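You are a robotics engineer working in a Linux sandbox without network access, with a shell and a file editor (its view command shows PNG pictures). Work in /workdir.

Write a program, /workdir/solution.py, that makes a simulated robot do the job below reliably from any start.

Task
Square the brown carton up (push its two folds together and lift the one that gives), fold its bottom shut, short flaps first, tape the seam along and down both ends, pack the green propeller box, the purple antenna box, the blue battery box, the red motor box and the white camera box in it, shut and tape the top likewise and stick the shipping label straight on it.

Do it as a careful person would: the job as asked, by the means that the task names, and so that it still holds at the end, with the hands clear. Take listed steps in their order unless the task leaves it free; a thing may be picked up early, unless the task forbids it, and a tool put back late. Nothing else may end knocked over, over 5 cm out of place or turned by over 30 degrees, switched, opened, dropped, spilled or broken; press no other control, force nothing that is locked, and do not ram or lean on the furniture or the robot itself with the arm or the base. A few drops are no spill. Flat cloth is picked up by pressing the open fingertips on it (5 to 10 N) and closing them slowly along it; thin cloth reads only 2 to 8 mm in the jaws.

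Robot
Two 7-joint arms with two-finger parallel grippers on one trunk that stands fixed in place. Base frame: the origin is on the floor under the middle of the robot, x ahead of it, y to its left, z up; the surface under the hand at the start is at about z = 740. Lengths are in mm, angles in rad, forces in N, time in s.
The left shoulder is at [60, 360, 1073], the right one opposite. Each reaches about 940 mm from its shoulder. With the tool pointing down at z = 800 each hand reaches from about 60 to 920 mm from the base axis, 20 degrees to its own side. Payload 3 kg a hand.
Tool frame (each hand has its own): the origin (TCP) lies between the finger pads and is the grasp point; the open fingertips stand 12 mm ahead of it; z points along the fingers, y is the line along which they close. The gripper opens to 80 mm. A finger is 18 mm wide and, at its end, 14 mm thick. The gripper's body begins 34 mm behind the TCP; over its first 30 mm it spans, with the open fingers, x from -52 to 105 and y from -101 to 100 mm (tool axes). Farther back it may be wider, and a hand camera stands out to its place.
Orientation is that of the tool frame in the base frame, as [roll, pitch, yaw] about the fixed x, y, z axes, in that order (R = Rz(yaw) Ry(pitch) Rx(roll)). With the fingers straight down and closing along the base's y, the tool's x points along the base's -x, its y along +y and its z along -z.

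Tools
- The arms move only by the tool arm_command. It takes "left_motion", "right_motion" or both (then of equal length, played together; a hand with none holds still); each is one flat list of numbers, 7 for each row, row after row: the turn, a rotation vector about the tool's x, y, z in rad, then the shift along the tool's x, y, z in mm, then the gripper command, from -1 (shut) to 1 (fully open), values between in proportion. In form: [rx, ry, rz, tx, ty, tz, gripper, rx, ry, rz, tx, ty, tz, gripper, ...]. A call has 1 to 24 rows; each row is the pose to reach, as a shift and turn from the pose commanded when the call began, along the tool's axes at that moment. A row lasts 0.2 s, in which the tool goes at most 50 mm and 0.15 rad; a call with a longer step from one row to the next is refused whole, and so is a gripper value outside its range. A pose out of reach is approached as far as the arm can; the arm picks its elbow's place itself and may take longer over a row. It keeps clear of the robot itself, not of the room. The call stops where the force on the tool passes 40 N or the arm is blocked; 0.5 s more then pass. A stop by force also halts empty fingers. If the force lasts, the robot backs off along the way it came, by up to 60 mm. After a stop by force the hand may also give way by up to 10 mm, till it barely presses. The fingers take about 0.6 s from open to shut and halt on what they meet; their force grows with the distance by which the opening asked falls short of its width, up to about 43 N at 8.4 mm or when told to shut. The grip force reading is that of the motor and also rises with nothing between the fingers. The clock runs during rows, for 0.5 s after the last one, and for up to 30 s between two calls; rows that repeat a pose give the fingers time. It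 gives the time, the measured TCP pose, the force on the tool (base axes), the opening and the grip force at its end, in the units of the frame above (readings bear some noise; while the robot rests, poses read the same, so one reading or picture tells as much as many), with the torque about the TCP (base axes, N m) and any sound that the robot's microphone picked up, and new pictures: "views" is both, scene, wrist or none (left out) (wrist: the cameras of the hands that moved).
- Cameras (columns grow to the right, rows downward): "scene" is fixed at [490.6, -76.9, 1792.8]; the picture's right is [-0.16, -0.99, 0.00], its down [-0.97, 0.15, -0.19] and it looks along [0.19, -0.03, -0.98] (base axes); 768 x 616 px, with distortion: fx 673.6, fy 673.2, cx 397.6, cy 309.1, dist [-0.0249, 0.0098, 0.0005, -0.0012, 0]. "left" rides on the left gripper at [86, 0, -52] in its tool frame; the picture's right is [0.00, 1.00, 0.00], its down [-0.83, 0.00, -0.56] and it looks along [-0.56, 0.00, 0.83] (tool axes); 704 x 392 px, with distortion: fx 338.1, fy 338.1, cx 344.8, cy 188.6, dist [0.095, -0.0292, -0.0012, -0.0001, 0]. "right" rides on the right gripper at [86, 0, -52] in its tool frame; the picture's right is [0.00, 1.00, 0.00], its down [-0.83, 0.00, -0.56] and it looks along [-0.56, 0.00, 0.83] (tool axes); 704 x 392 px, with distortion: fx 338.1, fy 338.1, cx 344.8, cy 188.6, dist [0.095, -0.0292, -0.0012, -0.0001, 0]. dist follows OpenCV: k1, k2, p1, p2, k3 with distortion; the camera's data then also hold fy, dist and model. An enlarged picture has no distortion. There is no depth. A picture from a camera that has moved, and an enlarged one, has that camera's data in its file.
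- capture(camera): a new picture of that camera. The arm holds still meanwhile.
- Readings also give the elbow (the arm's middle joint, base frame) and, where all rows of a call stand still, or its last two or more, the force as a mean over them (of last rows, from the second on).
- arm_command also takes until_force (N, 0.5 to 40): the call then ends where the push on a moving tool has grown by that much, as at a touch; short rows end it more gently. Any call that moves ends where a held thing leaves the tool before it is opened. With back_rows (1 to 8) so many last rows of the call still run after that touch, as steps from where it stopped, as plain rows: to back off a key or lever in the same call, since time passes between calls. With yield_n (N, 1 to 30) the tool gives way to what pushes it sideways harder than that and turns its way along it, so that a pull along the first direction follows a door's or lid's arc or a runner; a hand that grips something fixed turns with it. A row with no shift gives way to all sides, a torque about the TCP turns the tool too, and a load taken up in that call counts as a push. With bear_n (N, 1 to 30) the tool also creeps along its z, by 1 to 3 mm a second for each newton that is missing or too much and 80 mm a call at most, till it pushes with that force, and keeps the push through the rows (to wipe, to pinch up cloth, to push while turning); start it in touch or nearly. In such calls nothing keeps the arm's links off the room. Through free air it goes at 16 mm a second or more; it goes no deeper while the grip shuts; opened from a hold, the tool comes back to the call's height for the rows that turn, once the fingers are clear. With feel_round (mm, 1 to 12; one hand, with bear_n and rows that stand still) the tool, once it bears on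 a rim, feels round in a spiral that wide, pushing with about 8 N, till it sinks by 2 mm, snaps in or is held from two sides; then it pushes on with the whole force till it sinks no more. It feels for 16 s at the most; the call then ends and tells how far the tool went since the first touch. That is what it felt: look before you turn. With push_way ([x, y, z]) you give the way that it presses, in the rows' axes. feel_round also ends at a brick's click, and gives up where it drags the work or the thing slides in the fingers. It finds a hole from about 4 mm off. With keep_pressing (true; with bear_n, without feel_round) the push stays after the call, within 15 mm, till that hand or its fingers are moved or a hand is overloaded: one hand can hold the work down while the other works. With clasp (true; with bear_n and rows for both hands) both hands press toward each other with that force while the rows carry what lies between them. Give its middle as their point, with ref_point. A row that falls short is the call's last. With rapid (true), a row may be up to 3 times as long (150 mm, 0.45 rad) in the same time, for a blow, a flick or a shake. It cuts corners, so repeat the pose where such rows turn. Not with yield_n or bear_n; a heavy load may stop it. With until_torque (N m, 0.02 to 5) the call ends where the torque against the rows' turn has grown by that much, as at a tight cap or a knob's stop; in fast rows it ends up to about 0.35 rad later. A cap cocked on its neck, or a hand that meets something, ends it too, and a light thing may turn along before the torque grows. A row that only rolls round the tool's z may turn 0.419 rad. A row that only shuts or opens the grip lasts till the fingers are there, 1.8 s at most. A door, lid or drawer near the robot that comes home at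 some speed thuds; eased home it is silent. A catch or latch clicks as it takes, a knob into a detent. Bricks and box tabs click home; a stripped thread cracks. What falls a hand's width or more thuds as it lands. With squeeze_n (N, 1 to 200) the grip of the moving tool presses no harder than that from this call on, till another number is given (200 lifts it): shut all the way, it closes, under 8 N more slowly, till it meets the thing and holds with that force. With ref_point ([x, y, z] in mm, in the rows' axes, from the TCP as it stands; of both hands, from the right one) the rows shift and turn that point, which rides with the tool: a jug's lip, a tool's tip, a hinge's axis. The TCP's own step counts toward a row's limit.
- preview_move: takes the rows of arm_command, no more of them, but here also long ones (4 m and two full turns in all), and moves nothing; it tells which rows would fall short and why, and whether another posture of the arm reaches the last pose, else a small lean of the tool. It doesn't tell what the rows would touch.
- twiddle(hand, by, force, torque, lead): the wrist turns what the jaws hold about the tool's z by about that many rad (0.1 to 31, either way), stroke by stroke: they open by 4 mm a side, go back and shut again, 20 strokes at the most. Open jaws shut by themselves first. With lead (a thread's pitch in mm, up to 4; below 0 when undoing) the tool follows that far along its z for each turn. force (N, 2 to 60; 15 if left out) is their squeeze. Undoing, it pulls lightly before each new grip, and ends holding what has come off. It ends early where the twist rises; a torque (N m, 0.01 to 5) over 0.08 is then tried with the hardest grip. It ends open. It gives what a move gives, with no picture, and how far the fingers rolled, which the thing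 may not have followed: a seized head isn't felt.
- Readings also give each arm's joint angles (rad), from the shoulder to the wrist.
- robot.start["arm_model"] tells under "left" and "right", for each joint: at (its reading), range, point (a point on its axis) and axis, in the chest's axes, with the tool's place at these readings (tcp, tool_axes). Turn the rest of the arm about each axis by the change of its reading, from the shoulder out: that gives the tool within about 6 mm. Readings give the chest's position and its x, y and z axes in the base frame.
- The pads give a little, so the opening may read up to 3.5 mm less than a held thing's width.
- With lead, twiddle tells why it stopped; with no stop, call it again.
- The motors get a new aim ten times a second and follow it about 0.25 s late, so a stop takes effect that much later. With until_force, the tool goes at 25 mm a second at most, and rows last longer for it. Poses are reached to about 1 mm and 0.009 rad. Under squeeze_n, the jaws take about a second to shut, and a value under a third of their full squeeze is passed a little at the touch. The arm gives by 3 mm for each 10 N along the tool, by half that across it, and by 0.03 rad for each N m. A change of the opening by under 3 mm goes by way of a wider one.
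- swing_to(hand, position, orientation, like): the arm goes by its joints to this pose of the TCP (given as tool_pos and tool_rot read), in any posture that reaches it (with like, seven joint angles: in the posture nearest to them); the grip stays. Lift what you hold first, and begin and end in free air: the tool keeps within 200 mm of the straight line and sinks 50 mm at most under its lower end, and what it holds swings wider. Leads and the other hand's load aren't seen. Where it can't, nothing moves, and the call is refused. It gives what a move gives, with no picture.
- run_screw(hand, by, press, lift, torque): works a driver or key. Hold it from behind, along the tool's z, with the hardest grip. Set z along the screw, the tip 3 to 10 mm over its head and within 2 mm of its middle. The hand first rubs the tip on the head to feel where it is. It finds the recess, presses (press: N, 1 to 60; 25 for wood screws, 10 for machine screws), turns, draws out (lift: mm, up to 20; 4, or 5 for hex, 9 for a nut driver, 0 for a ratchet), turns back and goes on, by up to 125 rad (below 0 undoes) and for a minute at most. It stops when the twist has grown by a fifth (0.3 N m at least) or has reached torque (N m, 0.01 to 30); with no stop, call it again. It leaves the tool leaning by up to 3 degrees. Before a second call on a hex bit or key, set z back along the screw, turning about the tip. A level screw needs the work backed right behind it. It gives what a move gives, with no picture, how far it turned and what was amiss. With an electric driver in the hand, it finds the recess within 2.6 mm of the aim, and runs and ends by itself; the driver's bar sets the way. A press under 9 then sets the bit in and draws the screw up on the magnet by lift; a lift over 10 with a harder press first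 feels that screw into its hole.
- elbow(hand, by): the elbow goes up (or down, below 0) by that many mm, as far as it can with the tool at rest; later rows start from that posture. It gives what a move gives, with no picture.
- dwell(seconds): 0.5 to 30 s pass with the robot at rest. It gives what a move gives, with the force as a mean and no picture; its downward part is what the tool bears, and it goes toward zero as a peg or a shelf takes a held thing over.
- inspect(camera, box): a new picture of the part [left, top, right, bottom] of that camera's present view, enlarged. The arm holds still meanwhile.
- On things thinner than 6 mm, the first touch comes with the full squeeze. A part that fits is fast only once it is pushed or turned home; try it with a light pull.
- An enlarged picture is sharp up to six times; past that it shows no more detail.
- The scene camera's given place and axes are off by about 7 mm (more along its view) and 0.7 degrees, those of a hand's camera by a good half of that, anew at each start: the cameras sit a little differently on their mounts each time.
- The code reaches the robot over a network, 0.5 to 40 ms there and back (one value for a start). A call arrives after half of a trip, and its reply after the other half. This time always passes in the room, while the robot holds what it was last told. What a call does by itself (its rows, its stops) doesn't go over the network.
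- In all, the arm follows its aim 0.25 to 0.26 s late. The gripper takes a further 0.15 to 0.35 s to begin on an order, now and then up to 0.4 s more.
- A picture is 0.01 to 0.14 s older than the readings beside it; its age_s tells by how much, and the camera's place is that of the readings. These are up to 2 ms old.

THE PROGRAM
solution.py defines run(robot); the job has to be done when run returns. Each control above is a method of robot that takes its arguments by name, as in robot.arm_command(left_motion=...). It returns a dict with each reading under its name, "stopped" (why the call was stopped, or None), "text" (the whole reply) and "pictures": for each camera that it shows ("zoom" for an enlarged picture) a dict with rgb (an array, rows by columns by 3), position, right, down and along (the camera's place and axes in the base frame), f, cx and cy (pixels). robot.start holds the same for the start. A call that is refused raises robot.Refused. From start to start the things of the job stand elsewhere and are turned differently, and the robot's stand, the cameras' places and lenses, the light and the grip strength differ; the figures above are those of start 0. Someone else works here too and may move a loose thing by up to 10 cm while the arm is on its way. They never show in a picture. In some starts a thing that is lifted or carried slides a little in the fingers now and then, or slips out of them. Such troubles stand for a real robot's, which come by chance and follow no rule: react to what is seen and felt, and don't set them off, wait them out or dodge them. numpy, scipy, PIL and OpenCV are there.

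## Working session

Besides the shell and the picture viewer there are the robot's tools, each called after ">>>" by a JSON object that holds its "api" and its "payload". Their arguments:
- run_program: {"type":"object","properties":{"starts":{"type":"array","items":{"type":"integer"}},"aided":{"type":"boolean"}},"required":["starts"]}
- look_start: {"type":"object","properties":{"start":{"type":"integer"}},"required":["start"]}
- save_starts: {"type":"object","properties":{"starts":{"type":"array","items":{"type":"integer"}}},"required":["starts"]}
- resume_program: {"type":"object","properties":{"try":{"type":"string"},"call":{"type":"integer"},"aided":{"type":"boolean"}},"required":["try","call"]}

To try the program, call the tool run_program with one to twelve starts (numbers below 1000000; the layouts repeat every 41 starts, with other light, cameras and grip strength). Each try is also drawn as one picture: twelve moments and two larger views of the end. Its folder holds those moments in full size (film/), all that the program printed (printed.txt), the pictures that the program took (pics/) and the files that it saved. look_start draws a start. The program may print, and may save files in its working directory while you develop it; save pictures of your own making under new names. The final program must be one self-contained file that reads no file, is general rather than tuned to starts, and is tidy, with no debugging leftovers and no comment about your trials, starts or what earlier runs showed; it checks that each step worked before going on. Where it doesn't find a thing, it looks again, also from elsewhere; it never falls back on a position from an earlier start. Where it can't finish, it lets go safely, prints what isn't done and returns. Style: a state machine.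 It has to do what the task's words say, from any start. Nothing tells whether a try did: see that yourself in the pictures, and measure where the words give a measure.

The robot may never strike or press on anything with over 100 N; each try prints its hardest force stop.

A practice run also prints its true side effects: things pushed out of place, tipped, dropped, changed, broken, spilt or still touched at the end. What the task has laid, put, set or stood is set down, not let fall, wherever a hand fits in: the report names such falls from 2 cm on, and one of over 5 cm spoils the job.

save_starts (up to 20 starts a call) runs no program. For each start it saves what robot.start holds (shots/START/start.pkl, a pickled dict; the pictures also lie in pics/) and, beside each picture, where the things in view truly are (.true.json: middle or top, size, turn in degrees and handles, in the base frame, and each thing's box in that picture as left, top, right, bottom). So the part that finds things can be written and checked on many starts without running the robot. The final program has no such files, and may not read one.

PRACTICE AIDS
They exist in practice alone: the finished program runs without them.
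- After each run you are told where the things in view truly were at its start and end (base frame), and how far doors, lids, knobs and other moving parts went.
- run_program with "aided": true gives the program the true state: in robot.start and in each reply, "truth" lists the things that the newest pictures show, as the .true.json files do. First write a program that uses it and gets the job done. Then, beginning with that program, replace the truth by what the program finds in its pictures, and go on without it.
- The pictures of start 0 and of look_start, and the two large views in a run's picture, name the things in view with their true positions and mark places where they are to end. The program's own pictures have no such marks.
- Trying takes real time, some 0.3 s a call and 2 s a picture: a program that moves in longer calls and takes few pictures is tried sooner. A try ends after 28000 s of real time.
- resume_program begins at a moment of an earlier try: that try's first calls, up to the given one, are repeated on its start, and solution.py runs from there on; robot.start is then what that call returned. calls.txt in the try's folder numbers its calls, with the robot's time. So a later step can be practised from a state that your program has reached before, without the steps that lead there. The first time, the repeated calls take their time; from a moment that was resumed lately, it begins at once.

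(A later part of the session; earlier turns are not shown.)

```bash
cd /workdir; cat src/30_vision*
```

```text
# ---------------------------------------------------------------- vision

EDGE_BINS = 12                  # directions of edges that are told apart
UNSEEN = 0.15                   # what a point out of sight counts for
Fit = namedtuple('Fit', 'place extra edges colour seen')


def ramp(value, zero, one):
    return np.clip((value - zero) / (one - zero), 0, 1)


# Colours, from the logarithms of red/green, blue/green and brightness, each relative to the table's.
COLOURS = {
    'red': lambda a, b, v: ramp(a, .35, .6) * ramp(b, -.8, -.5),
    'green': lambda a, b, v: ramp(a, -.25, -.45) * ramp(b, .3, .1),
    'blue': lambda a, b, v: ramp(a, -.35, -.55) * ramp(b, .45, .65),
    'purple': lambda a, b, v: ramp(a, -.3, -.15) * ramp(b, .45, .65),
    'orange': lambda a, b, v: ramp(b, -.45, -.75),
    'white': lambda a, b, v: ramp(b, .08, .2) * ramp(b, .7, .55) * ramp(a, -.5, -.35) * ramp(v, -.8, -.4),
    'brown': lambda a, b, v: ramp(np.abs(a), .25, .15) * ramp(b, .22, .12) * ramp(b, -.7, -.5),
    'wood': lambda a, b, v: COLOURS['brown'](a, b, v) * ramp(v, -1.1, -.7),
    'dark': lambda a, b, v: ramp(v, -.4, -.7) * ramp(b, -.2, .1),
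}


class View:
    """An undistorted picture with its camera, and maps of its edges and colours."""

    def __init__(self, picture):
        self.eye = np.array(picture['position'], float)
        self.axes = np.column_stack([picture['right'], picture['down'], picture['along']])
        self.focal = np.array([picture['f'], picture.get('fy', picture['f'])])
        self.centre = np.array([picture['cx'], picture['cy']])
        self.height, self.width = picture['rgb'].shape[:2]
        lens = np.array([[self.focal[0], 0, self.centre[0]], [0, self.focal[1], self.centre[1]], [0, 0, 1]])
        u, v = cv2.initUndistortRectifyMap(lens, np.array(picture.get('dist', np.zeros(5)), float), None, lens,
                                           (self.width, self.height), cv2.CV_32FC1)
        self.rgb = cv2.remap(picture['rgb'], u, v, cv2.INTER_CUBIC, borderMode=cv2.BORDER_REPLICATE)
        self.valid = (u > 2) & (u < self.width - 3) & (v > 2) & (v < self.height - 3)
        self.valid[[0, -1]] = self.valid[:, [0, -1]] = False
        self.wood = np.zeros(3)
        self.tool = None
        self.maps = {}

    def remount(self, turn, shift):
        """Turn and shift the camera in the frame of its tool."""
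        origin, axes, _ = self.tool
        self.eye = origin + axes @ (turn @ axes.T @ (self.eye - origin) + shift)
        self.axes = axes @ turn @ axes.T @ self.axes

    def project(self, points):
        seen = (points - self.eye) @ self.axes
        return self.centre + self.focal * seen[..., :2] / np.maximum(seen[..., 2:], 1.0)

    def on_plane(self, pixels, z):
        pixels = np.asarray(pixels, float)
        rays = np.concatenate([(pixels - self.centre) / self.focal, np.ones_like(pixels[..., :1])], -1) @ self.axes.T
        return self.eye + rays * (z - self.eye[2]) / np.minimum(rays[..., 2:], -1e-3)

    def cover(self, blocks):
        """Leave out the parts of the picture that these blocks fill."""
        mask = np.zeros((self.height, self.width), np.uint8)
        for block in blocks:
            corners = block.corners()
            ahead = (corners - self.eye) @ self.axes[:, 2] > 10
            if ahead.sum() > 3:
                cv2.fillConvexPoly(mask, cv2.convexHull(self.project(corners[ahead]).astype(np.int32)), 1)
        self.valid &= mask == 0

    def tones(self):
        if 'tones' not in self.maps:
            red, green, blue = np.moveaxis(np.log(cv2.GaussianBlur(self.rgb.astype(np.float32), (0, 0), .8) + 4), -1, 0)
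            self.maps['tones'] = np.stack([red - green, blue - green, green])
        return self.maps['tones']

    def colour(self, name):
        if name not in self.maps:
            share = COLOURS[name](*(self.tones() - self.wood[:, None, None].astype(np.float32)))
            self.maps[name] = np.where(self.valid, share, .3).astype(np.float32)
        return self.maps[name]

    def edges(self, spread=0):
        """Per direction, how surely a sharp edge runs through each pixel, or within the spread of it."""
        if ('edges', spread) in self.maps:
            return self.maps['edges', spread]
        if spread:
            near = np.ones((2 * spread + 1,) * 2, np.uint8)
            maps = [cv2.GaussianBlur(cv2.dilate(m, near), (0, 0), spread / 2) - cv2.blur(m, (41, 41))
                    for m in self.edges()]
        else:
            picture = np.log(self.rgb.astype(np.float32) + 12)
            fine, broad = (self.gradient_forms(picture, sigma) for sigma in (.9, 3.))
            maps = []
            for angle in np.arange(EDGE_BINS) * np.pi / EDGE_BINS:
                weights = np.float32([np.cos(angle) ** 2, np.sin(2 * angle), np.sin(angle) ** 2])
                across = np.maximum(fine @ weights, 0)
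                along = np.maximum(fine[..., 0] + fine[..., 2] - across, 0)
                sharp = np.sqrt(across) - .7 * np.sqrt(along) - np.sqrt(np.maximum(broad @ weights, 0))
                sharp = np.maximum(sharp - .003, 0)
                maps.append(sharp / (sharp + .025))
        self.maps['edges', spread] = np.where(self.valid, np.array(maps), np.float32(UNSEEN))
        return self.maps['edges', spread]

    @staticmethod
    def gradient_forms(picture, sigma):
        smooth = cv2.GaussianBlur(picture, (0, 0), sigma)
        du, dv = (cv2.Sobel(smooth, cv2.CV_32F, *order, scale=1 / 8) for order in ((1, 0), (0, 1)))
        return np.stack([cv2.transform(p, np.full((1, 3), 1 / 3)) for p in (du * du, du * dv, dv * dv)], -1)

    def index(self, pixels):
        u = np.clip(pixels[..., 0] + .5, 0, self.width - 1).astype(np.int32)
        return np.clip(pixels[..., 1] + .5, 0, self.height - 1).astype(np.int32), u

    def sweep(self, points, shifts):
        """The pixels' flat indices of points (columns) under each of many shifts (rows)."""
        a, b = np.float32((points - self.eye) @ self.axes).T, np.float32(shifts @ self.axes).T[..., None]
        nearness = 1 / np.maximum(a[2] + b[2], 1)
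        u, v = (np.clip((a[k] + b[k]) * nearness * float(self.focal[k]) + float(self.centre[k] + .5), 0, size - 1)
                for k, size in enumerate((self.width, self.height)))
        return v.astype(np.int32) * self.width + u.astype(np.int32)

    def tones_at(self, points):
        rows, columns = self.index(self.project(points))
        return self.tones()[:, rows, columns]

    def colour_at(self, name, points):
        return self.colour(name)[self.index(self.project(points))]

    def crossings(self, points, tangents):
        """For points of edges: their pixels, the normals in the picture and the normals' bins."""
        pixels = self.project(points)
        way = self.project(points + tangents) - pixels
        normals = unit(np.stack([-way[:, 1], way[:, 0] + 1e-9], -1))
        bins = np.round(np.arctan2(normals[:, 1], normals[:, 0]) * EDGE_BINS / np.pi).astype(int) % EDGE_BINS
        return pixels, normals, bins

    def edges_at(self, pixels, bins):
        """Edge evidence at pixels (points by offsets), interpolated."""
        u = np.clip(pixels[..., 0], 0, self.width - 1)
        v = np.clip(pixels[..., 1], 0, self.height - 1) + bins[:, None] * self.height
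        return cv2.remap(self.edges().reshape(-1, self.width), u.astype(np.float32), v.astype(np.float32),
                         cv2.INTER_LINEAR)

    def blobs(self, name, z, least):
        """Where the larger patches of a colour lie, if at this height."""
        mask = cv2.morphologyEx((self.colour(name) > .5).astype(np.uint8), cv2.MORPH_CLOSE, np.ones((5, 5), np.uint8))
        _, _, stats, centres = cv2.connectedComponentsWithStats(mask)
        found = []
        for area, centre in zip(stats[1:, cv2.CC_STAT_AREA], centres[1:]):
            point = self.on_plane(centre, z)
            size = area * (np.linalg.norm(point - self.eye) / self.focal[0]) ** 2
            if size > least:
                found.append((point, size))
        return found


def in_sight(view, points, blocks):
    pulled = points + unit(view.eye - points) * .8
    free = np.ones(len(points), bool)
    for block in blocks:
        free &= ~block.grown(-.05).blocks_sight(view.eye, pulled)
    return free


def placed(blocks, place):
    return [b.carried(place(), place.axes) for b in blocks]


def visible_edges(view, shape, place, screens=(), thin=1):
    """The samples of a shape's edges that nothing hides from this view."""
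    which, share = sample_lines(shape.lines, shape.spacing * thin)
    points = place.all(points_on(shape.lines, which, share))
    free = in_sight(view, points, placed(shape.blocks, place) + list(screens))
    return which[free], share[free]


def colour_probes(view, shape, place, screens=()):
    """Local points that should show a colour (+1), and points just outside the outline that should not (-1)."""
    probes = [(name, points, 1) for name, points in shape.spots]
    eye = place.local(view.eye)
    for block in shape.blocks:
        if block.colour:
            rim = shape.spacing
            inner, outer = block.grown(-rim).edges(), block.grown(rim).edges()
            inner, outer = (points_on(e, *sample_lines(e, 3 * rim)) for e in (inner, outer))
            probes += [(block.colour, inner, 1),
                       (block.colour, outer[~block.grown(rim / 2).blocks_sight(eye, outer, np.inf)], -1)]
    probes = [(n, p[in_sight(view, place.all(p), screens)], s) for n, p, s in probes]
    return [p for p in probes if len(p[1])]


def colour_score(view, probes, place, shifts):
    """How well the colours agree, from -1 to 1, for each shift of the place."""
    total, count = np.zeros(len(shifts)), 0
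    for name, points, sign in probes:
        total += sign * view.colour(name).take(view.sweep(place.all(points), shifts)).mean(1)
        count += sign > 0
    return total / max(count, 1)


def search(shape, views, about, radius, turns, screens=(), keep=3):
    """The most likely places within a radius of a place, with headings turned by the given angles."""
    step = max(shape.spacing * .8, radius / 25)
    steps = np.arange(-(radius // step), radius // step + 1) * step
    shifts = np.array([(x, y, 0) for x in steps for y in steps])
    scores = np.zeros((len(turns), len(shifts)))
    for view in views:
        spread = int(np.clip(.6 * step * view.focal[0] / np.linalg.norm(view.eye - about(z=TABLE + 40)), 2, 12))
        for row, turn in zip(scores, turns):
            place = about.moved(turn=turn)
            which, share = visible_edges(view, shape, place, screens, thin=2.5)
            if len(which):
                points = place.all(points_on(shape.lines, which, share))
                bins = view.crossings(points, unit(np.diff(shape.lines[which], axis=1)[:, 0]) @ place.axes.T)[2]
                row += view.edges(spread).take(view.sweep(points, shifts) + bins * view.valid.size).mean(1)
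            row += .5 * colour_score(view, colour_probes(view, shape, place, screens), place, shifts)
    found = []
    for rank in np.argsort(scores, axis=None)[:-300:-1]:
        turn, shift = np.unravel_index(rank, scores.shape)
        place = Place(*(about.xy + shifts[shift, :2]), about.yaw + turns[turn])
        if all(place.gap(p) > 2.5 * step or abs(wrap(place.yaw - p.yaw)) > 15 for p in found):
            found.append(place)
        if len(found) == keep:
            break
    return found


def align(lines_of, values, spans, views, samples_of):
    """Refine parameters till the lines that they give lie on the pictures' edges.

    The first three parameters are searched together and the others one by one, in narrowing ranges.
    """
    values, spans = np.array(values, float), np.array(spans, float)
    grid = np.array(list(itertools.product(np.linspace(-1, 1, 9), repeat=3)))
    line = np.linspace(-1, 1, 25)
    for scale in (1, .45, .18, .06):
        lines = lines_of(values)
        nudged = [lines_of(values + .01 * d) for d in np.diag(spans)]
        profiles, slopes = [], []
        for view in views:
            which, share = samples_of(view, values)
            points = points_on(lines, which, share)
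            pixels, normals, bins = view.crossings(points, unit(lines[which, 1] - lines[which, 0]))
            inside = view.valid[view.index(pixels)]
            if inside.sum() < 5:
                continue
            slope = np.column_stack([((view.project(points_on(n, which, share)) - pixels) * normals).sum(1)
                                     for n in nudged])[inside] * 100 * scale
            reach = np.abs(slope[:, :3]).sum(1).mean() * 2 + 2
            offsets = np.linspace(-reach, reach, 81)
            profile = view.edges_at(pixels[inside, None] + normals[inside, None] * offsets[:, None], bins[inside])
            blur = max(.4, np.abs(slope[:, :3]).max(1).mean() / 7) * 40 / reach
            profiles.append(cv2.GaussianBlur(profile, (2 * int(3 * blur + 1) + 1, 1), blur))
            slopes.append(slope * 40 / reach)
        if not profiles:
            break
        profile, slope = np.concatenate(profiles), np.concatenate(slopes)
        rows = np.arange(len(profile))

        def best(trials):
            columns = np.clip(trials @ slope.T + 40.5, 0, 80).astype(np.int32)
            return trials[np.argmax(profile[rows, columns].mean(1) - 1e-4 * (trials ** 2).sum(1))]

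        step = best(np.pad(grid, ((0, 0), (0, len(values) - 3))))
        for k in range(3, len(values)):
            step = best(step + np.outer(line, np.eye(len(values))[k]))
        values += step * spans * scale
    return values


def judge(shape, place, views, screens=()):
    """How well edges and colours agree with the shape at this place, and how much of it the best view shows."""
    edges, colours, seen = [], [], []
    for view in views:
        which, share = visible_edges(view, shape, place, screens)
        points = place.all(points_on(shape.lines, which, share))
        pixels, normals, bins = view.crossings(points, unit(np.diff(shape.lines[which], axis=1)[:, 0]) @ place.axes.T)
        inside = view.valid[view.index(pixels)]
        if inside.sum() > 5:
            across = pixels[inside, None] + normals[inside, None] * np.linspace(-1, 1, 3)[:, None]
            edges.append(view.edges_at(across, bins[inside]).max(1).mean())
            colours.append(colour_score(view, colour_probes(view, shape, place, screens), place, np.zeros((1, 3)))[0])
            seen.append(inside.mean())
    if not seen:
        return 0.0, 0.0, 0.0
    weights = np.square(seen)
    return np.average(edges, weights=weights), np.average(colours, weights=weights), max(seen)


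def refine(make, views, place, extra=(), extra_spans=(), screens=(), span=None):
    """Fit a shape's place, and the further parameters of its maker, from a near guess."""
    shape = make(*extra)
    size = np.abs(shape.lines[..., :2]).max()
    span = span or shape.spacing

    def lines_of(values):
        return Place(*values[:3]).all(make(*values[3:]).lines)

    def samples_of(view, values):
        return visible_edges(view, make(*values[3:]), Place(*values[:3]), screens)

    values = align(lines_of, [*place, *extra], [span, span, np.degrees(span / size), *extra_spans], views, samples_of)
    place, extra = Place(*values[:3]), tuple(values[3:])
    return Fit(place, extra, *judge(make(*extra), place, views, screens))


def merit(fit):
    return (fit.edges + fit.colour) * min(1.0, .3 + fit.seen)


def calibrate(view, origin, axes, opening):
    """How the hand's camera truly sits, from its view of the pads: a shift in the tool's axes and a roll.

    Also gives how well the pads' outline was matched.
    """
    pads = pads_shape(opening)
    which, share = sample_lines(pads, 1.0)
    local = points_on(pads, which, share)
    points = origin + local @ axes.T
    pixels, normals, bins = view.crossings(points, unit(np.diff(pads[which], axis=1)[:, 0]) @ axes.T)
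    middles = view.project(origin + np.outer(np.sign(local[:, 1]), Y * (opening / 2 + 3)) @ axes.T)
    outward = 2.5 * normals * np.sign(((pixels - middles) * normals).sum(1, keepdims=True))
    shifts = np.array(list(itertools.product(np.arange(-14, 14.1), repeat=3)))
    trials = view.project(points - (shifts @ axes.T)[:, None])
    bright = np.where(view.valid, view.tones()[2], np.nan)
    contrast = np.clip(bright[view.index(trials + outward)] - bright[view.index(trials - outward)], -.8, .8)
    guess = shifts[np.argmax(np.nan_to_num(contrast, nan=.2).mean(1))]

    def lines_of(values):
        return view.eye + (origin + (pads - values[:3]) @ axes.T - view.eye) @ rot(view.axes[:, 2], values[3])

    values = align(lines_of, [*guess, 0], [1.5, 1.5, 1.5, 1], [view], lambda *_: (which, share))
    pixels = view.project(points_on(lines_of(values), which, share))
    return values[:3], values[3], view.edges_at(pixels[:, None], bins).mean()


def best_fit(make, views, guesses, **options):
    fits = [refine(make, views, guess, **options) for guess in guesses]
    return max(fits, key=merit, default=None)


def find_near(shape, views, place, screens=()):
    return refine(lambda: shape, views, search(shape, views, place, 16, np.arange(-6, 7, 3), screens, keep=1)[0],
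                  screens=screens)


def patches(views, colour, z, least, most):
    """Places on the table where patches of a colour and of about the right size are seen."""
    found = []
    for view in views:
        for point, size in view.blobs(colour, z, least):
            on_table = 200 < point[0] < 1150 and -850 < point[1] < 750
            if size < most and on_table and all(np.linalg.norm(point - p) > 20 for p in found):
                found.append(point)
    return found


def showing(views, point):
    return [v for v in views if v.valid[v.index(v.project(point))]]


def find_box(views, colour, size, screens=()):
    length, width, height = size
    shape, fits = box_shape(colour, size), []
    turns = np.arange(0, 90 if length == width else 180, 7.5)
    for point in patches(views, colour, TABLE + height / 2, .2 * length * width, 4 * length * width):
        near = showing(views, point)
        guesses = search(shape, near, Place(*point[:2], 0), 20, turns, screens, keep=2)
        fits.append(best_fit(lambda: shape, near, guesses, screens=screens))
    return max(fits, key=merit, default=None)


def find_gun(views, screens=()):
    shape, fits = gun_shape(), []
    for hub in patches(views, 'red', TABLE + 54, 2500, 9000):
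        near = showing(views, hub)
        poses = [Place(*hub[:2], yaw).moved(-36, -8) for yaw in range(-180, 180, 5)]
        pose = max(poses, key=lambda p: sum(colour_score(v, colour_probes(v, shape, p), p, np.zeros((1, 3)))[0]
                                            for v in near))
        guesses = search(shape, near, pose, 15, np.arange(-6, 7, 3), screens, keep=1)
        fits.append(best_fit(lambda: shape, near, guesses, screens=screens))
    return max(fits, key=merit, default=None)


def find_feeder(views):
    shape, fits = feeder_shape(), []
    for point in patches(views, 'white', LABEL_HEIGHT, 1500, 12000):
        near = showing(views, point)
        if any(v.colour_at('dark', circle(*point, 55)).mean() > .35 for v in near):
            fits.append(best_fit(lambda: shape, near, search(shape, near, Place(*point[:2], 0), 25,
                                                             np.arange(-180, 180, 8), keep=2)))
    return max(fits, key=merit, default=None)


def find_large(shape, views, about, radius, turns):
    """Find a large thing in a wide area: roughly first, then finely."""
    return max((find_near(shape, views, rough) for rough in search(shape, views, about, radius, turns, keep=4)),
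               key=merit)


def find_table_edge(views):
    """The x of the table's near edge, where the floor's colour gives way to the wood's."""
    xs = np.arange(100, 560, 4)
    points = np.array([[(x, y, TABLE) for y in range(-600, 400, 20)] for x in xs], float)
    wood = np.mean([view.colour_at('wood', points).mean(1) for view in views], axis=0)
    return float(xs[np.argmax(np.correlate(wood, np.repeat([-1, 1], 10), 'valid')) + 10])


def support(views, lines, blocks, spacing):
    """How many samples of these lines lie on edges, less a toll for each one in sight."""
    which, share = sample_lines(lines, spacing)
    points, tangents = points_on(lines, which, share), unit(np.diff(lines[which], axis=1)[:, 0])
    total = 0.0
    for view in views:
        pixels, normals, bins = view.crossings(points, tangents)
        free = in_sight(view, points, blocks) & view.valid[view.index(pixels)]
        if free.any():
            across = pixels[free, None] + normals[free, None] * np.linspace(-1.5, 1.5, 4)[:, None]
            total += (view.edges_at(across, bins[free]).max(1) - .25).sum()
    return total


def find_flaps(views, attitude, place, flaps, skew):
    """The angles of the upper flaps, each tried over its whole range; a hidden one keeps its guess."""
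    flaps = list(flaps)
    for k in (2, 3, 0, 1):
        def score(angle):
            blocks = placed(carton_shape(attitude, flaps[:k] + [angle] + flaps[k + 1:], skew).blocks, place)
            return support(views, blocks[k].edges(), blocks, 8) - 2 * min(1, abs(angle - flaps[k]) / 30)
        flaps[k] = max(np.arange(-100, 101, 3), key=score)
    return flaps


def find_carton(views, attitude, about, flaps, skew, radius):
    """Fit the opened carton; the fit's further parameters are the four flaps and the skew."""
    def make(*extra):
        return carton_shape(attitude, extra[:4], extra[4])

    shape = make(*flaps, skew)
    guesses = [about]
    if radius > 30:
        guesses = search(shape, views, about, radius, np.arange(-30, 31, 5))
    guesses = [search(shape, views, guess, 17, np.arange(-6, 7, 3), keep=1)[0] for guess in guesses]
    fit = best_fit(make, views, guesses, extra=(*flaps, skew), extra_spans=(10, 10, 10, 10, 8))
    if attitude != 'lying':
        flaps = find_flaps(views, attitude, fit.place, fit.extra[:4], fit.extra[4])
        fit = refine(make, views, fit.place, (*flaps, fit.extra[4]), (4, 4, 4, 4, 3), span=5)
    return fit


def area_inside(view, colour, place):
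    """How many square mm of a colour lie in the upright carton."""
    floor = np.array([(x, y, TABLE + 45) for x in range(-96, 97, 4) for y in range(-68, 69, 4)], float)
    return 16 * np.sum(view.colour_at(colour, place.all(floor)) > .5)


def tape_cover(view, place, points):
    """The share of these points on the carton's middle plane whose colour differs from the card's on both sides."""
    middle, *sides = (view.tones_at(place.all(points + y * Y))[:2] for y in (0, -42, 42))
    return np.mean(np.min([np.linalg.norm(middle - side, axis=0) for side in sides], axis=0) > .1)


class Eyes:
    """Takes pictures and keeps what is known of the cameras: their true mounting and the table's colour in each."""

    def __init__(self, robot, arms):
        self.robot, self.arms = robot, arms
        self.mounts = {hand: (np.eye(3), np.zeros(3)) for hand in HANDS}
        self.wood = {}
        self.given = {}             # each camera's stated place and axes, in its tool's frame
        for hand in HANDS:
            view, tool = View(robot.start['pictures'][hand]), arms.pose(hand)
            self.given[hand] = (view.eye - tool.point) @ tool.axes, tool.axes.T @ view.axes

    def capture(self, hand):
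        view = View(self.robot.capture(camera=hand)['pictures'][hand])
        eye, axes = self.given[hand]
        tool = view.axes @ np.linalg.inv(axes)
        view.tool = view.eye - tool @ eye, tool, self.arms.opening(hand)
        return view

    def look(self, hand):
        view = self.capture(hand)
        origin, axes, opening = view.tool
        view.wood = self.wood.get(hand, view.wood)
        view.remount(*self.mounts[hand])
        view.cover([block.carried(origin, axes) for block in finger_blocks(opening)])
        return view

    def mount(self, hand):
        """Correct a hand camera's place by its view of the open fingers. Tells whether they were seen well."""
        view = self.capture(hand)
        origin, axes, _ = view.tool
        shift, roll, evidence = calibrate(view, *view.tool)
        if evidence > .35:
            eye, turn = (view.eye - origin) @ axes, rot(view.axes[:, 2] @ axes, roll)
            self.mounts[hand] = turn, shift + eye - turn @ eye
        return evidence > .35

    def trim(self, hand, views, shape, place):
        """Correct the camera's remaining tilt, in these views too: the last two must agree on a flat thing's place."""
        fits = [refine(lambda: shape, [view], place) for view in views[-2:]]
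        if min(fit.edges for fit in fits) < .4 or min(fit.seen for fit in fits) < .45:
            return
        point = place(z=TABLE + 10)
        drifts = []
        for view in views[-2:]:
            moves = np.cross(view.axes.T[:2], point - view.tool[0])
            ray = point - view.eye
            drifts.append((moves - np.outer(moves[:, 2], ray / ray[2]))[:, :2].T)
        tilt = np.linalg.solve(drifts[0] - drifts[1], fits[1].place.xy - fits[0].place.xy)
        if np.linalg.norm(tilt) < .03:
            turn = Rotation.from_rotvec(views[0].axes[:, :2] @ tilt @ views[0].tool[1]).as_matrix()
            self.mounts[hand] = tuple(turn @ part for part in self.mounts[hand])
            for view in views:
                view.remount(turn, np.zeros(3))

    def learn_wood(self, camera, views):
        points = np.array([(x, y, TABLE) for x in range(420, 800, 10) for y in range(-650, 300, 10)], float)
        tones = [view.tones_at(points)[:, view.valid[view.index(view.project(points))]] for view in views]
        self.wood[camera] = np.median(np.hstack(tones), axis=1)
        for view in views:
            view.wood = self.wood[camera]
```

```bash
cd /workdir; cat src/40_paths* src/50_arms*
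```

```text
# ---------------------------------------------------------------- hand poses and paths

DOWN = np.diag([-1.0, 1.0, -1.0])       # fingers down, closing along y, the camera toward -x
SHOULDERS = {hand: np.array([60, 360 * SIDE[hand], 1073]) for hand in HANDS}
CAMERA = np.array([86, 0, -52.0])       # in the tool's frame
GAZE = unit([-.45, 0, .89])             # the middle of the picture's part above the fingers
HIGH = TABLE + 370                      # clear of everything on the table
GUN_GRIP = np.array([-40, -17.6, 0])    # in the gun's frame
ROLLER = np.array([142, -51, 0])
ROLLER_RADIUS = 12.0
FAR_WALL = HALF_LONG + CARD / 2 + ROLLER_RADIUS     # the roller's x on an end wall
FAR_LEAN, NEAR_LEAN = 10.0, -50.0       # of the gun at the two end walls
CUTTING_LEAN = -29.0                    # brings the blade to the near wall
WALL_TAPE = 65.0                        # how far down the end walls the tape goes
STAND_OFFSET = 42.0                     # of the clasp from the lying carton's middle, upward
FLIP_OFFSET = 21.0                      # of the clasp from half the walls' height, toward the top


class Pose(namedtuple('Pose', 'point axes opening', defaults=[None])):
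    """A pose of a tool; an opening of None leaves the fingers as they are."""

    def shifted(self, by):
        return self._replace(point=self.point + by)

    def back(self, by):
        return self.shifted(-by * self.axes[:, 2])

    def raised(self, z):
        return self._replace(point=at_height(self.point, max(z, self.point[2])))

    def opened(self, opening):
        return self._replace(opening=opening)

    def within(self, place):
        return Pose(place.all(self.point), place.axes @ self.axes, self.opening)

    def carried(self, old, new):
        """The same pose relative to a thing that went from one place to another."""
        return Pose(old.local(self.point), old.axes.T @ self.axes, self.opening).within(new)


def fingertip(point, axes, opening=None, x=0.0, y=0.0):
    """The pose that brings the spot (x, y) of the fingertips' plane to a point."""
    return Pose(np.asarray(point, float) - axes @ [x, y, 12], axes, opening)


def downward(azimuth=0.0, pitch=0.0):
    return rot(Z, azimuth) @ rot(Y, pitch) @ DOWN


def sideways(hand, lean, twist=0.0):
    """The hand comes from its own side, leaning by this much from upright, the camera on top."""
    return rot(Y, twist) @ rot(X, -SIDE[hand] * lean) @ downward(90 * SIDE[hand])


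def gaze(point, axes, distance):
    """The pose from which the hand's camera sees a point."""
    return Pose(point - axes @ (CAMERA + GAZE * distance), axes, 80)


def azimuth_of(axes):
    return np.degrees(np.arctan2(-axes[0, 1], axes[1, 1]))


def easy_posture(hand, pose):
    """The joint angles (rad) that reach a pose with the elbow about on top, and how strained they are."""
    s, z = SIDE[hand], pose.axes[:, 2]
    last = np.linspace(-3.35, 1.8, 52)
    out = -np.outer(np.cos(last), pose.axes[:, 0]) - s * np.outer(np.sin(last), pose.axes[:, 1])
    hinge = np.outer(np.cos(last), pose.axes[:, 1]) - s * np.outer(np.sin(last), pose.axes[:, 0])
    wrist = pose.back(207).point - 88 * out - SHOULDERS[hand]
    span, level = np.linalg.norm(wrist, axis=1), np.hypot(wrist[:, 0], wrist[:, 1])
    dip = np.arccos(np.minimum((span ** 2 + 47600) / (786 * span), 1)) + .21 - np.arcsin(wrist[:, 2] / span)
    ahead = wrist * [1, 1, 0] / level[:, None]
    forearm = ahead * np.cos(dip)[:, None] - np.outer(np.sin(dip), Z)
    over = ahead * np.sin(dip)[:, None] + np.outer(np.cos(dip), Z)
    roll = -s * np.arctan2((hinge * over).sum(1), ahead[:, 0] * hinge[:, 1] - ahead[:, 1] * hinge[:, 0])
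    bend = np.arctan2((forearm * out).sum(1), forearm @ z)
    strain = np.abs((forearm * hinge).sum(1)) + np.maximum(np.abs(roll) - 2.3, 0) + np.maximum(-.15 - bend, 0)
    strain += np.maximum(240 - span, 0) / 100 + np.maximum(span - 712, 0) / 20
    k = np.argmin(strain + .08 * np.abs(roll))
    return np.array([-s * np.arctan2(wrist[k, 1], wrist[k, 0]), .1, 0, 2.1, roll[k], bend[k], last[k]]), strain[k]


def wrist_turn(hand, joints):
    """The turn from the forearm to the tool."""
    return Rotation.from_euler('ZYZ', joints[4:] * [-SIDE[hand], 1, -SIDE[hand]])


def reach_left(hand, pose):
    """How much farther the arm could stretch."""
    x, y, z = (SHOULDERS[hand] - pose.back(207).point) @ pose.axes
    return 715 - np.hypot(np.hypot(x, y) - 88, z)


def drawn_in(hand, pose):
    """The pose, shifted toward the shoulder as far as needed to reach it."""
    while reach_left(hand, pose) < 15:
        pose = pose.shifted(10 * unit(at_height(SHOULDERS[hand] - pose.point, 0)))
    return pose


def hand_balls(pose):
    """The hand and wrist as rows of centre and radius."""
    half = (80 if pose.opening is None else pose.opening) / 2
    balls = [(0, y, z, 22) for y in (-79, -52, -26, 0, 26, 52, 79) for z in (-56, -84)]
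    balls += [(-34, 0, -60, 20), (50, 0, -72, 18), (91, 0, -62, 24), (0, 0, -132, 50), (0, 0, -215, 95)]
    for s in (-1, 1):
        balls += [(0, s * (half + 7), 4, 8), (0, s * (half + 13), -11, 11), (0, s * (half + 14), -26, 12)]
        balls += [(x, s * 93, -42, 9) for x in (-11, 11)]
    balls = np.array(balls, float)
    balls[:, :3] = pose.point + balls[:, :3] @ pose.axes.T
    return balls


def block_balls(blocks, spacing=25):
    """Points on the edges of blocks, as balls without radius."""
    lines = np.concatenate([b.edges() for b in blocks])
    points = np.vstack([points_on(lines, *sample_lines(lines, spacing)), *(b.corners() for b in blocks)])
    return np.column_stack([points, np.zeros(len(points))])


def balls_along(poses):
    return np.vstack([hand_balls(pose) for pose in poses])


def balls_within(balls, place):
    return np.column_stack([place.all(balls[:, :3]), balls[:, 3]])


def clearance(balls, blocks):
    return min((np.min(b.distance(balls[:, :3]) - balls[:, 3]) for b in blocks), default=np.inf)


def fold_pose(hand, angle, lift, bite):
    """A hand at its fold of the flat carton, opened to an angle, in the flat carton's frame.

    With a lift of 0 the long panel lies on the table, with 1 the two folds are level.
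    """
    opened = np.radians(angle)
    rise = lift * np.arctan2(150 * np.sin(opened), 210 + 150 * np.cos(opened))
    hinge = np.array([0, -30, TABLE + np.interp(angle, [10, 60], [4.0, 6.6])])
    left = hinge + 210 * np.array([0, np.cos(rise), np.sin(rise)])
    right = hinge + 150 * np.array([0, -np.cos(opened - rise), np.sin(opened - rise)])
    inward = unit(right - left) * bite
    if hand == 'left':
        lean = np.clip(angle - np.degrees(rise) - 15, 8, np.interp(lift, [.3, 1], [35, 75]))
        return fingertip(left + inward, rot(X, -lean) @ downward(-90), 50, -9)
    return fingertip(right - inward, rot(X, np.interp(angle, [10, 60], [8, 30])) @ downward(90), 50, -9)


def squaring_path(hand):
    """Push the folds together, lift the one that gives, go on past square and come back."""
    stages = [(angle, np.clip((angle - 15) / 30, 0, 1)) for angle in (2, 2, 5, 8, 11, *range(15, 136, 5))]
    stages += [(angle, 1) for angle in range(130, 109, -5)] + [(105, .8), (105, .6), (102, .4), (100, .3), (96, .2)]
    return [fold_pose(hand, angle, lift, np.interp(angle, [8, 25, 40], [9, 2, 0])) for angle, lift in stages]


def clasp_pose(hand, half, z, twist, lean=68):
    """A hand with both fingertips on a wall that is half a width from the middle."""
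    return fingertip([0, SIDE[hand] * (half + 9 * abs(np.cos(np.radians(lean)))), z], sideways(hand, lean, twist), 60)


def flip_pose(hand, half, z, twist):
    return clasp_pose(hand, half, z, twist, np.interp(abs(twist), [0, 180], [68, 122]))


def short_flap_pose(hand, attitude, inward, up, roll=15):
    """One finger at a short flap, inward and up from its hinge, in the frame of the carton's long axis."""
    s, azimuth = (SIDE[hand], -90) if attitude == 'inverted' else (-SIDE[hand], -90 * SIDE[hand])
    axes = rot(Y, roll * s) @ downward(azimuth)
    point = [s * (HALF_LONG - inward), 0, MIDDLE[attitude] + SHORT_HINGE + up]
    return fingertip(point, axes, 80, y=-40 * s * np.sign(axes[0, 1]))


def short_flap_path(hand, attitude):
    """Fold a short flap in. The empty carton's flaps are bent far past flat, so that they stay down."""
    stages = [(-38, 115, 5), (-38, 48, 5), (-25, 48, 8), (0, 44), (20, 32), (29, 15), (29, 0), (29, -9)]
    if attitude == 'inverted':
        stages += [(29, -15), (24, -30, 10), (18, -32, 7), (14, -32, 5), (10, -32, 3.5), (6, -32, 2),
                   *[(2, -32, 0)] * 4, (20, -25, 10), (29, -10)]
    return [short_flap_pose(hand, attitude, *stage) for stage in stages + [(29, 20), (20, 60, 10), (0, 115, 5)]]


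def long_flap_pose(hand, attitude, angle, radius, off=0.0, x=82.0, inside=False):
    """The fingertips on the long flap at the hand's side, which is bent inward by an angle."""
    s = SIDE[hand]
    bent = rot(X, s * angle)
    normal = bent @ Y * (-s if inside else s)
    axes = sideways(hand, 45 if inside else 65)
    hinge = np.array([x, s * HALF_SHORT, MIDDLE[attitude] + LONG_HINGE])
    point = hinge + bent @ Z * radius + normal * (CARD / 2 + 9 * abs(axes[:, 0] @ normal) + off)
    return fingertip(point, axes, 40 if inside else 6)


def spreading_path(hand):
    """Bend a long top flap far outward from the inside, so that it stays out of the hand's way."""
    stages = [(0, 150, 20), (0, 100, 20), (0, 68, 20)]
    stages += [(-angle, np.interp(angle, [0, 45, 90], [68, 62, 54])) for angle in range(0, 151, 10)]
    stages += [(-angle, 54) for angle in range(135, 50, -15)] + [(-40, 150)]
    return [long_flap_pose(hand, 'upright', *stage, x=0, inside=True) for stage in stages]


def closing_path(hand, attitude, angle, x=82.0):
    """Come behind a long flap that stands at an angle, and bend it flat."""
    if angle < -25:
        stages = [(-60, 160), (angle - 25, 105), (angle - 33, 60)]
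    else:
        stages = [(0, 130, 60), (0, 45, 40), (min(angle, 45), 45, 18)]
    bends = np.linspace(max(stages[-1][0], -100), 90, int(90 - stages[-1][0]) // 10 + 1)
    stages += [(bend, np.interp(bend, [0, 50], [62 if angle < -25 else 45, 45])) for bend in bends] + [(90, 45, -2)]
    return [long_flap_pose(hand, attitude, *stage, x=x) for stage in stages]


def top_of(attitude):
    return MIDDLE[attitude] + LONG_HINGE + CARD / 2


def straddle_pose(attitude, angle, off=0.0, up=0.0):
    """The left hand bends its long flap with one finger; at 90 degrees the other finger is on the other flap."""
    point = np.array([-80, HALF_SHORT, MIDDLE[attitude] + LONG_HINGE + up]) + rot(X, angle) @ [0, CARD / 2 + off, 37]
    return fingertip(point, DOWN, 80, y=40)


def steady_pose(attitude, up, out=0.0):
    """The left hand holds the carton down beside the seam."""
    return fingertip([10, 55 + out, top_of(attitude) + up], sideways('left', 65), 50, -9)


def gun_pose(x, z, lean, y=0.0):
    """The right hand with the gun's roller at this place; the handle leans toward +x by the angle."""
    gun = rot(Y, lean) @ np.column_stack([-Z, X, -Y])
    return Pose(np.array([x, y, z]) + gun @ (GUN_GRIP - ROLLER), gun @ DOWN)


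def gun_balls(pose):
    """The gun in the hand."""
    balls = np.array([(36, 8, 0, 56), (142, -51, 0, 20), (95, -40, 0, 28), (-90, -17.6, 0, 18), (-140, -17.6, 0, 18)])
    balls[:, :3] = pose.point + (balls[:, :3] - GUN_GRIP) @ (pose.axes @ DOWN).T
    return balls


def label_pinch_pose():
    """The left hand's jaws over and under the label's free end, in the feeder's frame."""
    return fingertip([-35, 0, LABEL_HEIGHT], rot(Y, -55) @ downward(-90), 34)


def label_laying_pose(x, up, opening=None):
    return fingertip([x, 38, top_of('upright') + up], rot(Y, -42) @ downward(-90), opening)


def work_poses():
    """The poses that bound the work round the carton's spot, in its frame: by hand, and with the gun."""
    poses = {}
    for hand in HANDS:
        poses[hand] = [flip_pose(hand, half, MIDDLE['upright'] + FLIP_OFFSET, 0) for half in (75, 110)]
        poses[hand] += spreading_path(hand)[12:19:3] + closing_path(hand, 'upright', -75)[:5]
        poses[hand] += short_flap_path(hand, 'upright')[:3]
        poses[hand] += [clasp_pose(hand, half, MIDDLE['inverted'], 45).shifted(STAND_OFFSET * X) for half in (105, 140)]
    taping = [gun_pose(x, top_of(attitude) + up, lean) for attitude in MIDDLE for x, up, lean in (
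        (FAR_WALL + 14, -WALL_TAPE, FAR_LEAN), (FAR_WALL + 14, 20, FAR_LEAN),
        (-FAR_WALL - 14, 12, NEAR_LEAN), (-FAR_WALL - 30, -WALL_TAPE, NEAR_LEAN))]
    return poses, taping


def within_reach(hand, *poses):
    return all(reach_left(hand, pose) > 12 and easy_posture(hand, pose)[1] < .15 for pose in poses)


def grasps(hand, place, size, pitches, at_end):
    """Ways to take a box, each with a measure of its awkwardness.

    At its end, a box is held by the top edge and hangs low once the hand is upright.
    """
    for quarter, pitch, roll in itertools.product(range(4), pitches, (0, -8, 8)):
        along, across = size[:2] if quarter % 2 == 0 else size[1::-1]
        if across > 50:
            continue
        turned = place.moved(turn=90 * quarter)
        axes = turned.axes @ rot(X, roll) @ downward(0, pitch)
        if at_end:
            pose = Pose(turned(along / 2, 0, TABLE + size[2]) + axes @ [4, 0, 1], axes, across + 24)
        else:
            pose = Pose(turned(z=TABLE + size[2] - 1), axes, across + 24)
        if within_reach(hand, pose, pose.back(70)):
            yield pose, abs(pitch) / 6 + abs(roll) + abs(wrap(turned.yaw + 90 * SIDE[hand])) / 60


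def presses(hand, place, size):
    """Ways to set the shut fingers on a box, each with a measure of its awkwardness."""
    ends = (0, 12 - size[0] / 2, size[0] / 2 - 12)
    for x, azimuth, pitch in itertools.product(ends, range(-180, 180, 30), (0, -20, 20, -32, 32, 45)):
        pose = fingertip(place(x, 0, TABLE + size[2]), downward(azimuth, pitch), 4, -9 * np.sign(pitch))
        if within_reach(hand, pose, pose.back(70)):
            yield pose, abs(x) / 2 + abs(pitch) / 6 + abs(wrap(azimuth + 90 * SIDE[hand])) / 60

# ---------------------------------------------------------------- arms

REST = {hand: Pose(np.array([500, -120 + 460 * SIDE[hand], HIGH]), downward(-60 * SIDE[hand]), 80) for hand in HANDS}


class Trouble(Exception):
    """A step did not go as it should."""


class Arms:
    """Moves the hands along poses given in the base frame."""

    def __init__(self, robot):
        self.robot, self.reply = robot, robot.start
        self.aim = {hand: self.pose(hand) for hand in HANDS}

    def pose(self, hand):
        axes = Rotation.from_euler('xyz', self.reply[hand + '_tool_rot']).as_matrix()
        return Pose(np.array(self.reply[hand + '_tool_pos'], float), axes, self.opening(hand))

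    def opening(self, hand):
        return self.reply[hand + '_opening']

    def force(self, hand):
        return np.array(self.reply.get(hand + '_mean force', self.reply[hand + '_contact_force']))

    def _resume_from_reading(self, hand):
        self.aim[hand] = self.pose(hand).opened(self.aim[hand].opening)

    def _rows(self, paths, step, turn):
        """Cut the paths into rows. Paths with equally many poses keep in step."""
        legs = {}
        for hand, path in paths.items():
            legs[hand], last = [], self.aim[hand]
            for pose in path:
                pose = pose.opened(last.opening) if pose.opening is None else pose
                way = Rotation.from_matrix(last.axes.T @ pose.axes).as_rotvec()
                count = max(np.linalg.norm(pose.point - last.point) / step, np.degrees(np.linalg.norm(way)) / turn, 1)
                legs[hand].append((last, pose, way, math.ceil(count)))
                last = pose
        in_step = len({len(path) for path in paths.values()}) == 1
        rows = {hand: [] for hand in paths}
        for hand in paths:
            for k, (last, pose, way, count) in enumerate(legs[hand]):
                count = max(other[k][3] for other in legs.values()) if in_step else count
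                for share in np.arange(1, count + 1) / count:
                    rows[hand].append(Pose(last.point + (pose.point - last.point) * share,
                                           last.axes @ Rotation.from_rotvec(way * share).as_matrix(), pose.opening))
        length = max(len(r) for r in rows.values())
        return {hand: r + r[-1:] * (length - len(r)) for hand, r in rows.items()}, length

    def move(self, paths, step=48, turn=8.4, loaded=False, **options):
        """Follow a path of poses with each given hand. Tells whether a force that was asked for ended it.

        In free air the move also makes up for the arm's present error; a loaded move keeps the arm's tension.
        """
        if not loaded:
            for hand in paths:
                self._resume_from_reading(hand)
        rows, length = self._rows(paths, step, turn)
        for first in range(0, length, 24):
            motions = {}
            for hand in paths:
                start, numbers = self.aim[hand], []
                for row in rows[hand][first:first + 24]:
                    numbers += [*Rotation.from_matrix(start.axes.T @ row.axes).as_rotvec(),
                                *(row.point - start.point) @ start.axes, np.clip(row.opening / 40 - 1, -1, 1)]
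                    self.aim[hand] = row
                motions[hand + '_motion'] = [float(n) for n in numbers]
            self.reply = self.robot.arm_command(**motions, **options)
            stopped = self.reply['stopped']
            for hand in paths:
                short = np.linalg.norm(self.pose(hand).point - self.aim[hand].point)
                if stopped or 'bear_n' in options or short > 25:
                    self._resume_from_reading(hand)
                if short > 25 and not stopped and 'bear_n' not in options:
                    raise Trouble(f'the {hand} hand fell {short:.0f} mm short')
            if stopped and 'as was asked' in stopped:
                return True
            if stopped:
                raise Trouble(stopped)
        return False

    def go(self, hand, *path, **options):
        return self.move({hand: path}, **options)

    def both(self, path_of, place, **options):
        """Move both hands along the paths that a function gives for each, in a place's frame."""
        return self.move({hand: [pose.within(place) for pose in path_of(hand)] for hand in HANDS}, **options)

    def touch(self, hand, pose, force, **options):
        return self.go(hand, pose, until_force=force, step=3, loaded=True, **options)

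    def bear(self, hand, path, way, force, **options):
        """Follow a path while pressing along a way with a force."""
        push_way = [float(n) for n in way @ self.pose(hand).axes]
        self.go(hand, *path, bear_n=force, push_way=push_way, **options)

    def grip(self, hand, opening, **options):
        """Work the fingers where the hand is. Gives the opening that they reach."""
        self.go(hand, *[self.aim[hand].opened(opening)] * 3, loaded=True, **options)
        return self.opening(hand)

    def rise(self, hands, height):
        paths = {hand: [drawn_in(hand, self.pose(hand).raised(height).opened(None))] for hand in hands
                 if self.pose(hand).point[2] < height - 15}
        if paths:
            self.move(paths)

    def joints(self, hand):
        return np.array(self.reply[hand + '_joint angles'])

    def _turning_path(self, hand, pose):
        """A straight path to a pose, along which the wrist's joints turn evenly."""
        start, first, last = self.pose(hand), self.joints(hand), easy_posture(hand, pose)[0]
        forearms = [Rotation.from_matrix(p.axes) * wrist_turn(hand, q).inv() for p, q in ((start, first), (pose, last))]
        sway = (forearms[0].inv() * forearms[1]).as_rotvec()
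        path = []
        for share in np.arange(1, 6) / 5:
            turn = forearms[0] * Rotation.from_rotvec(sway * share) * wrist_turn(hand, first + (last - first) * share)
            path.append(Pose(start.point + (pose.point - start.point) * share, turn.as_matrix(), pose.opening))
        return path

    def _awkward(self, hand):
        """Whether the arm is in a posture from which it may not follow: shoulder wound up or wrist turned over."""
        joints, easy = self.joints(hand), easy_posture(hand, self.pose(hand))[0]
        return abs(joints[2]) > 2.2 or joints[5] < -.2 and abs(joints[4] - easy[4]) > 1.2

    def travel(self, poses, height=HIGH):
        """Bring hands to poses by way of a safe height."""
        for last_try in (False, True):
            self.rise(poses, height)
            for hand in poses:
                if self._awkward(hand):
                    self.swing(hand)
            self.move({hand: self._turning_path(hand, drawn_in(hand, pose.raised(height))) + [pose]
                       for hand, pose in poses.items()})
            if last_try or all(self.joints(hand)[5] > -.2 or not self._awkward(hand) for hand in poses):
                break
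        for hand in poses:
            self._raise_elbow(hand)

    def _raise_elbow(self, hand):
        """An elbow that has sunk inward would be in the other arm's way."""
        inward = SIDE[hand] * unit(np.cross(self.pose(hand).back(207).point - SHOULDERS[hand], Z))
        if (self.reply[hand + '_elbow'] - SHOULDERS[hand]) @ inward > 60:
            self.reply = self.robot.elbow(hand=hand, by=150)

    def swing(self, hand):
        """Go by the joints into the easy posture, well out on the hand's own side."""
        aside = REST[hand].shifted(50 * Z)
        self.reply = self.robot.swing_to(
            hand=hand, position=[float(n) for n in aside.point],
            orientation=[float(n) for n in Rotation.from_matrix(aside.axes).as_euler('xyz')],
            like=[float(n) for n in easy_posture(hand, aside)[0]])
        self._resume_from_reading(hand)
        if self.reply['stopped']:
            raise Trouble(self.reply['stopped'])
```

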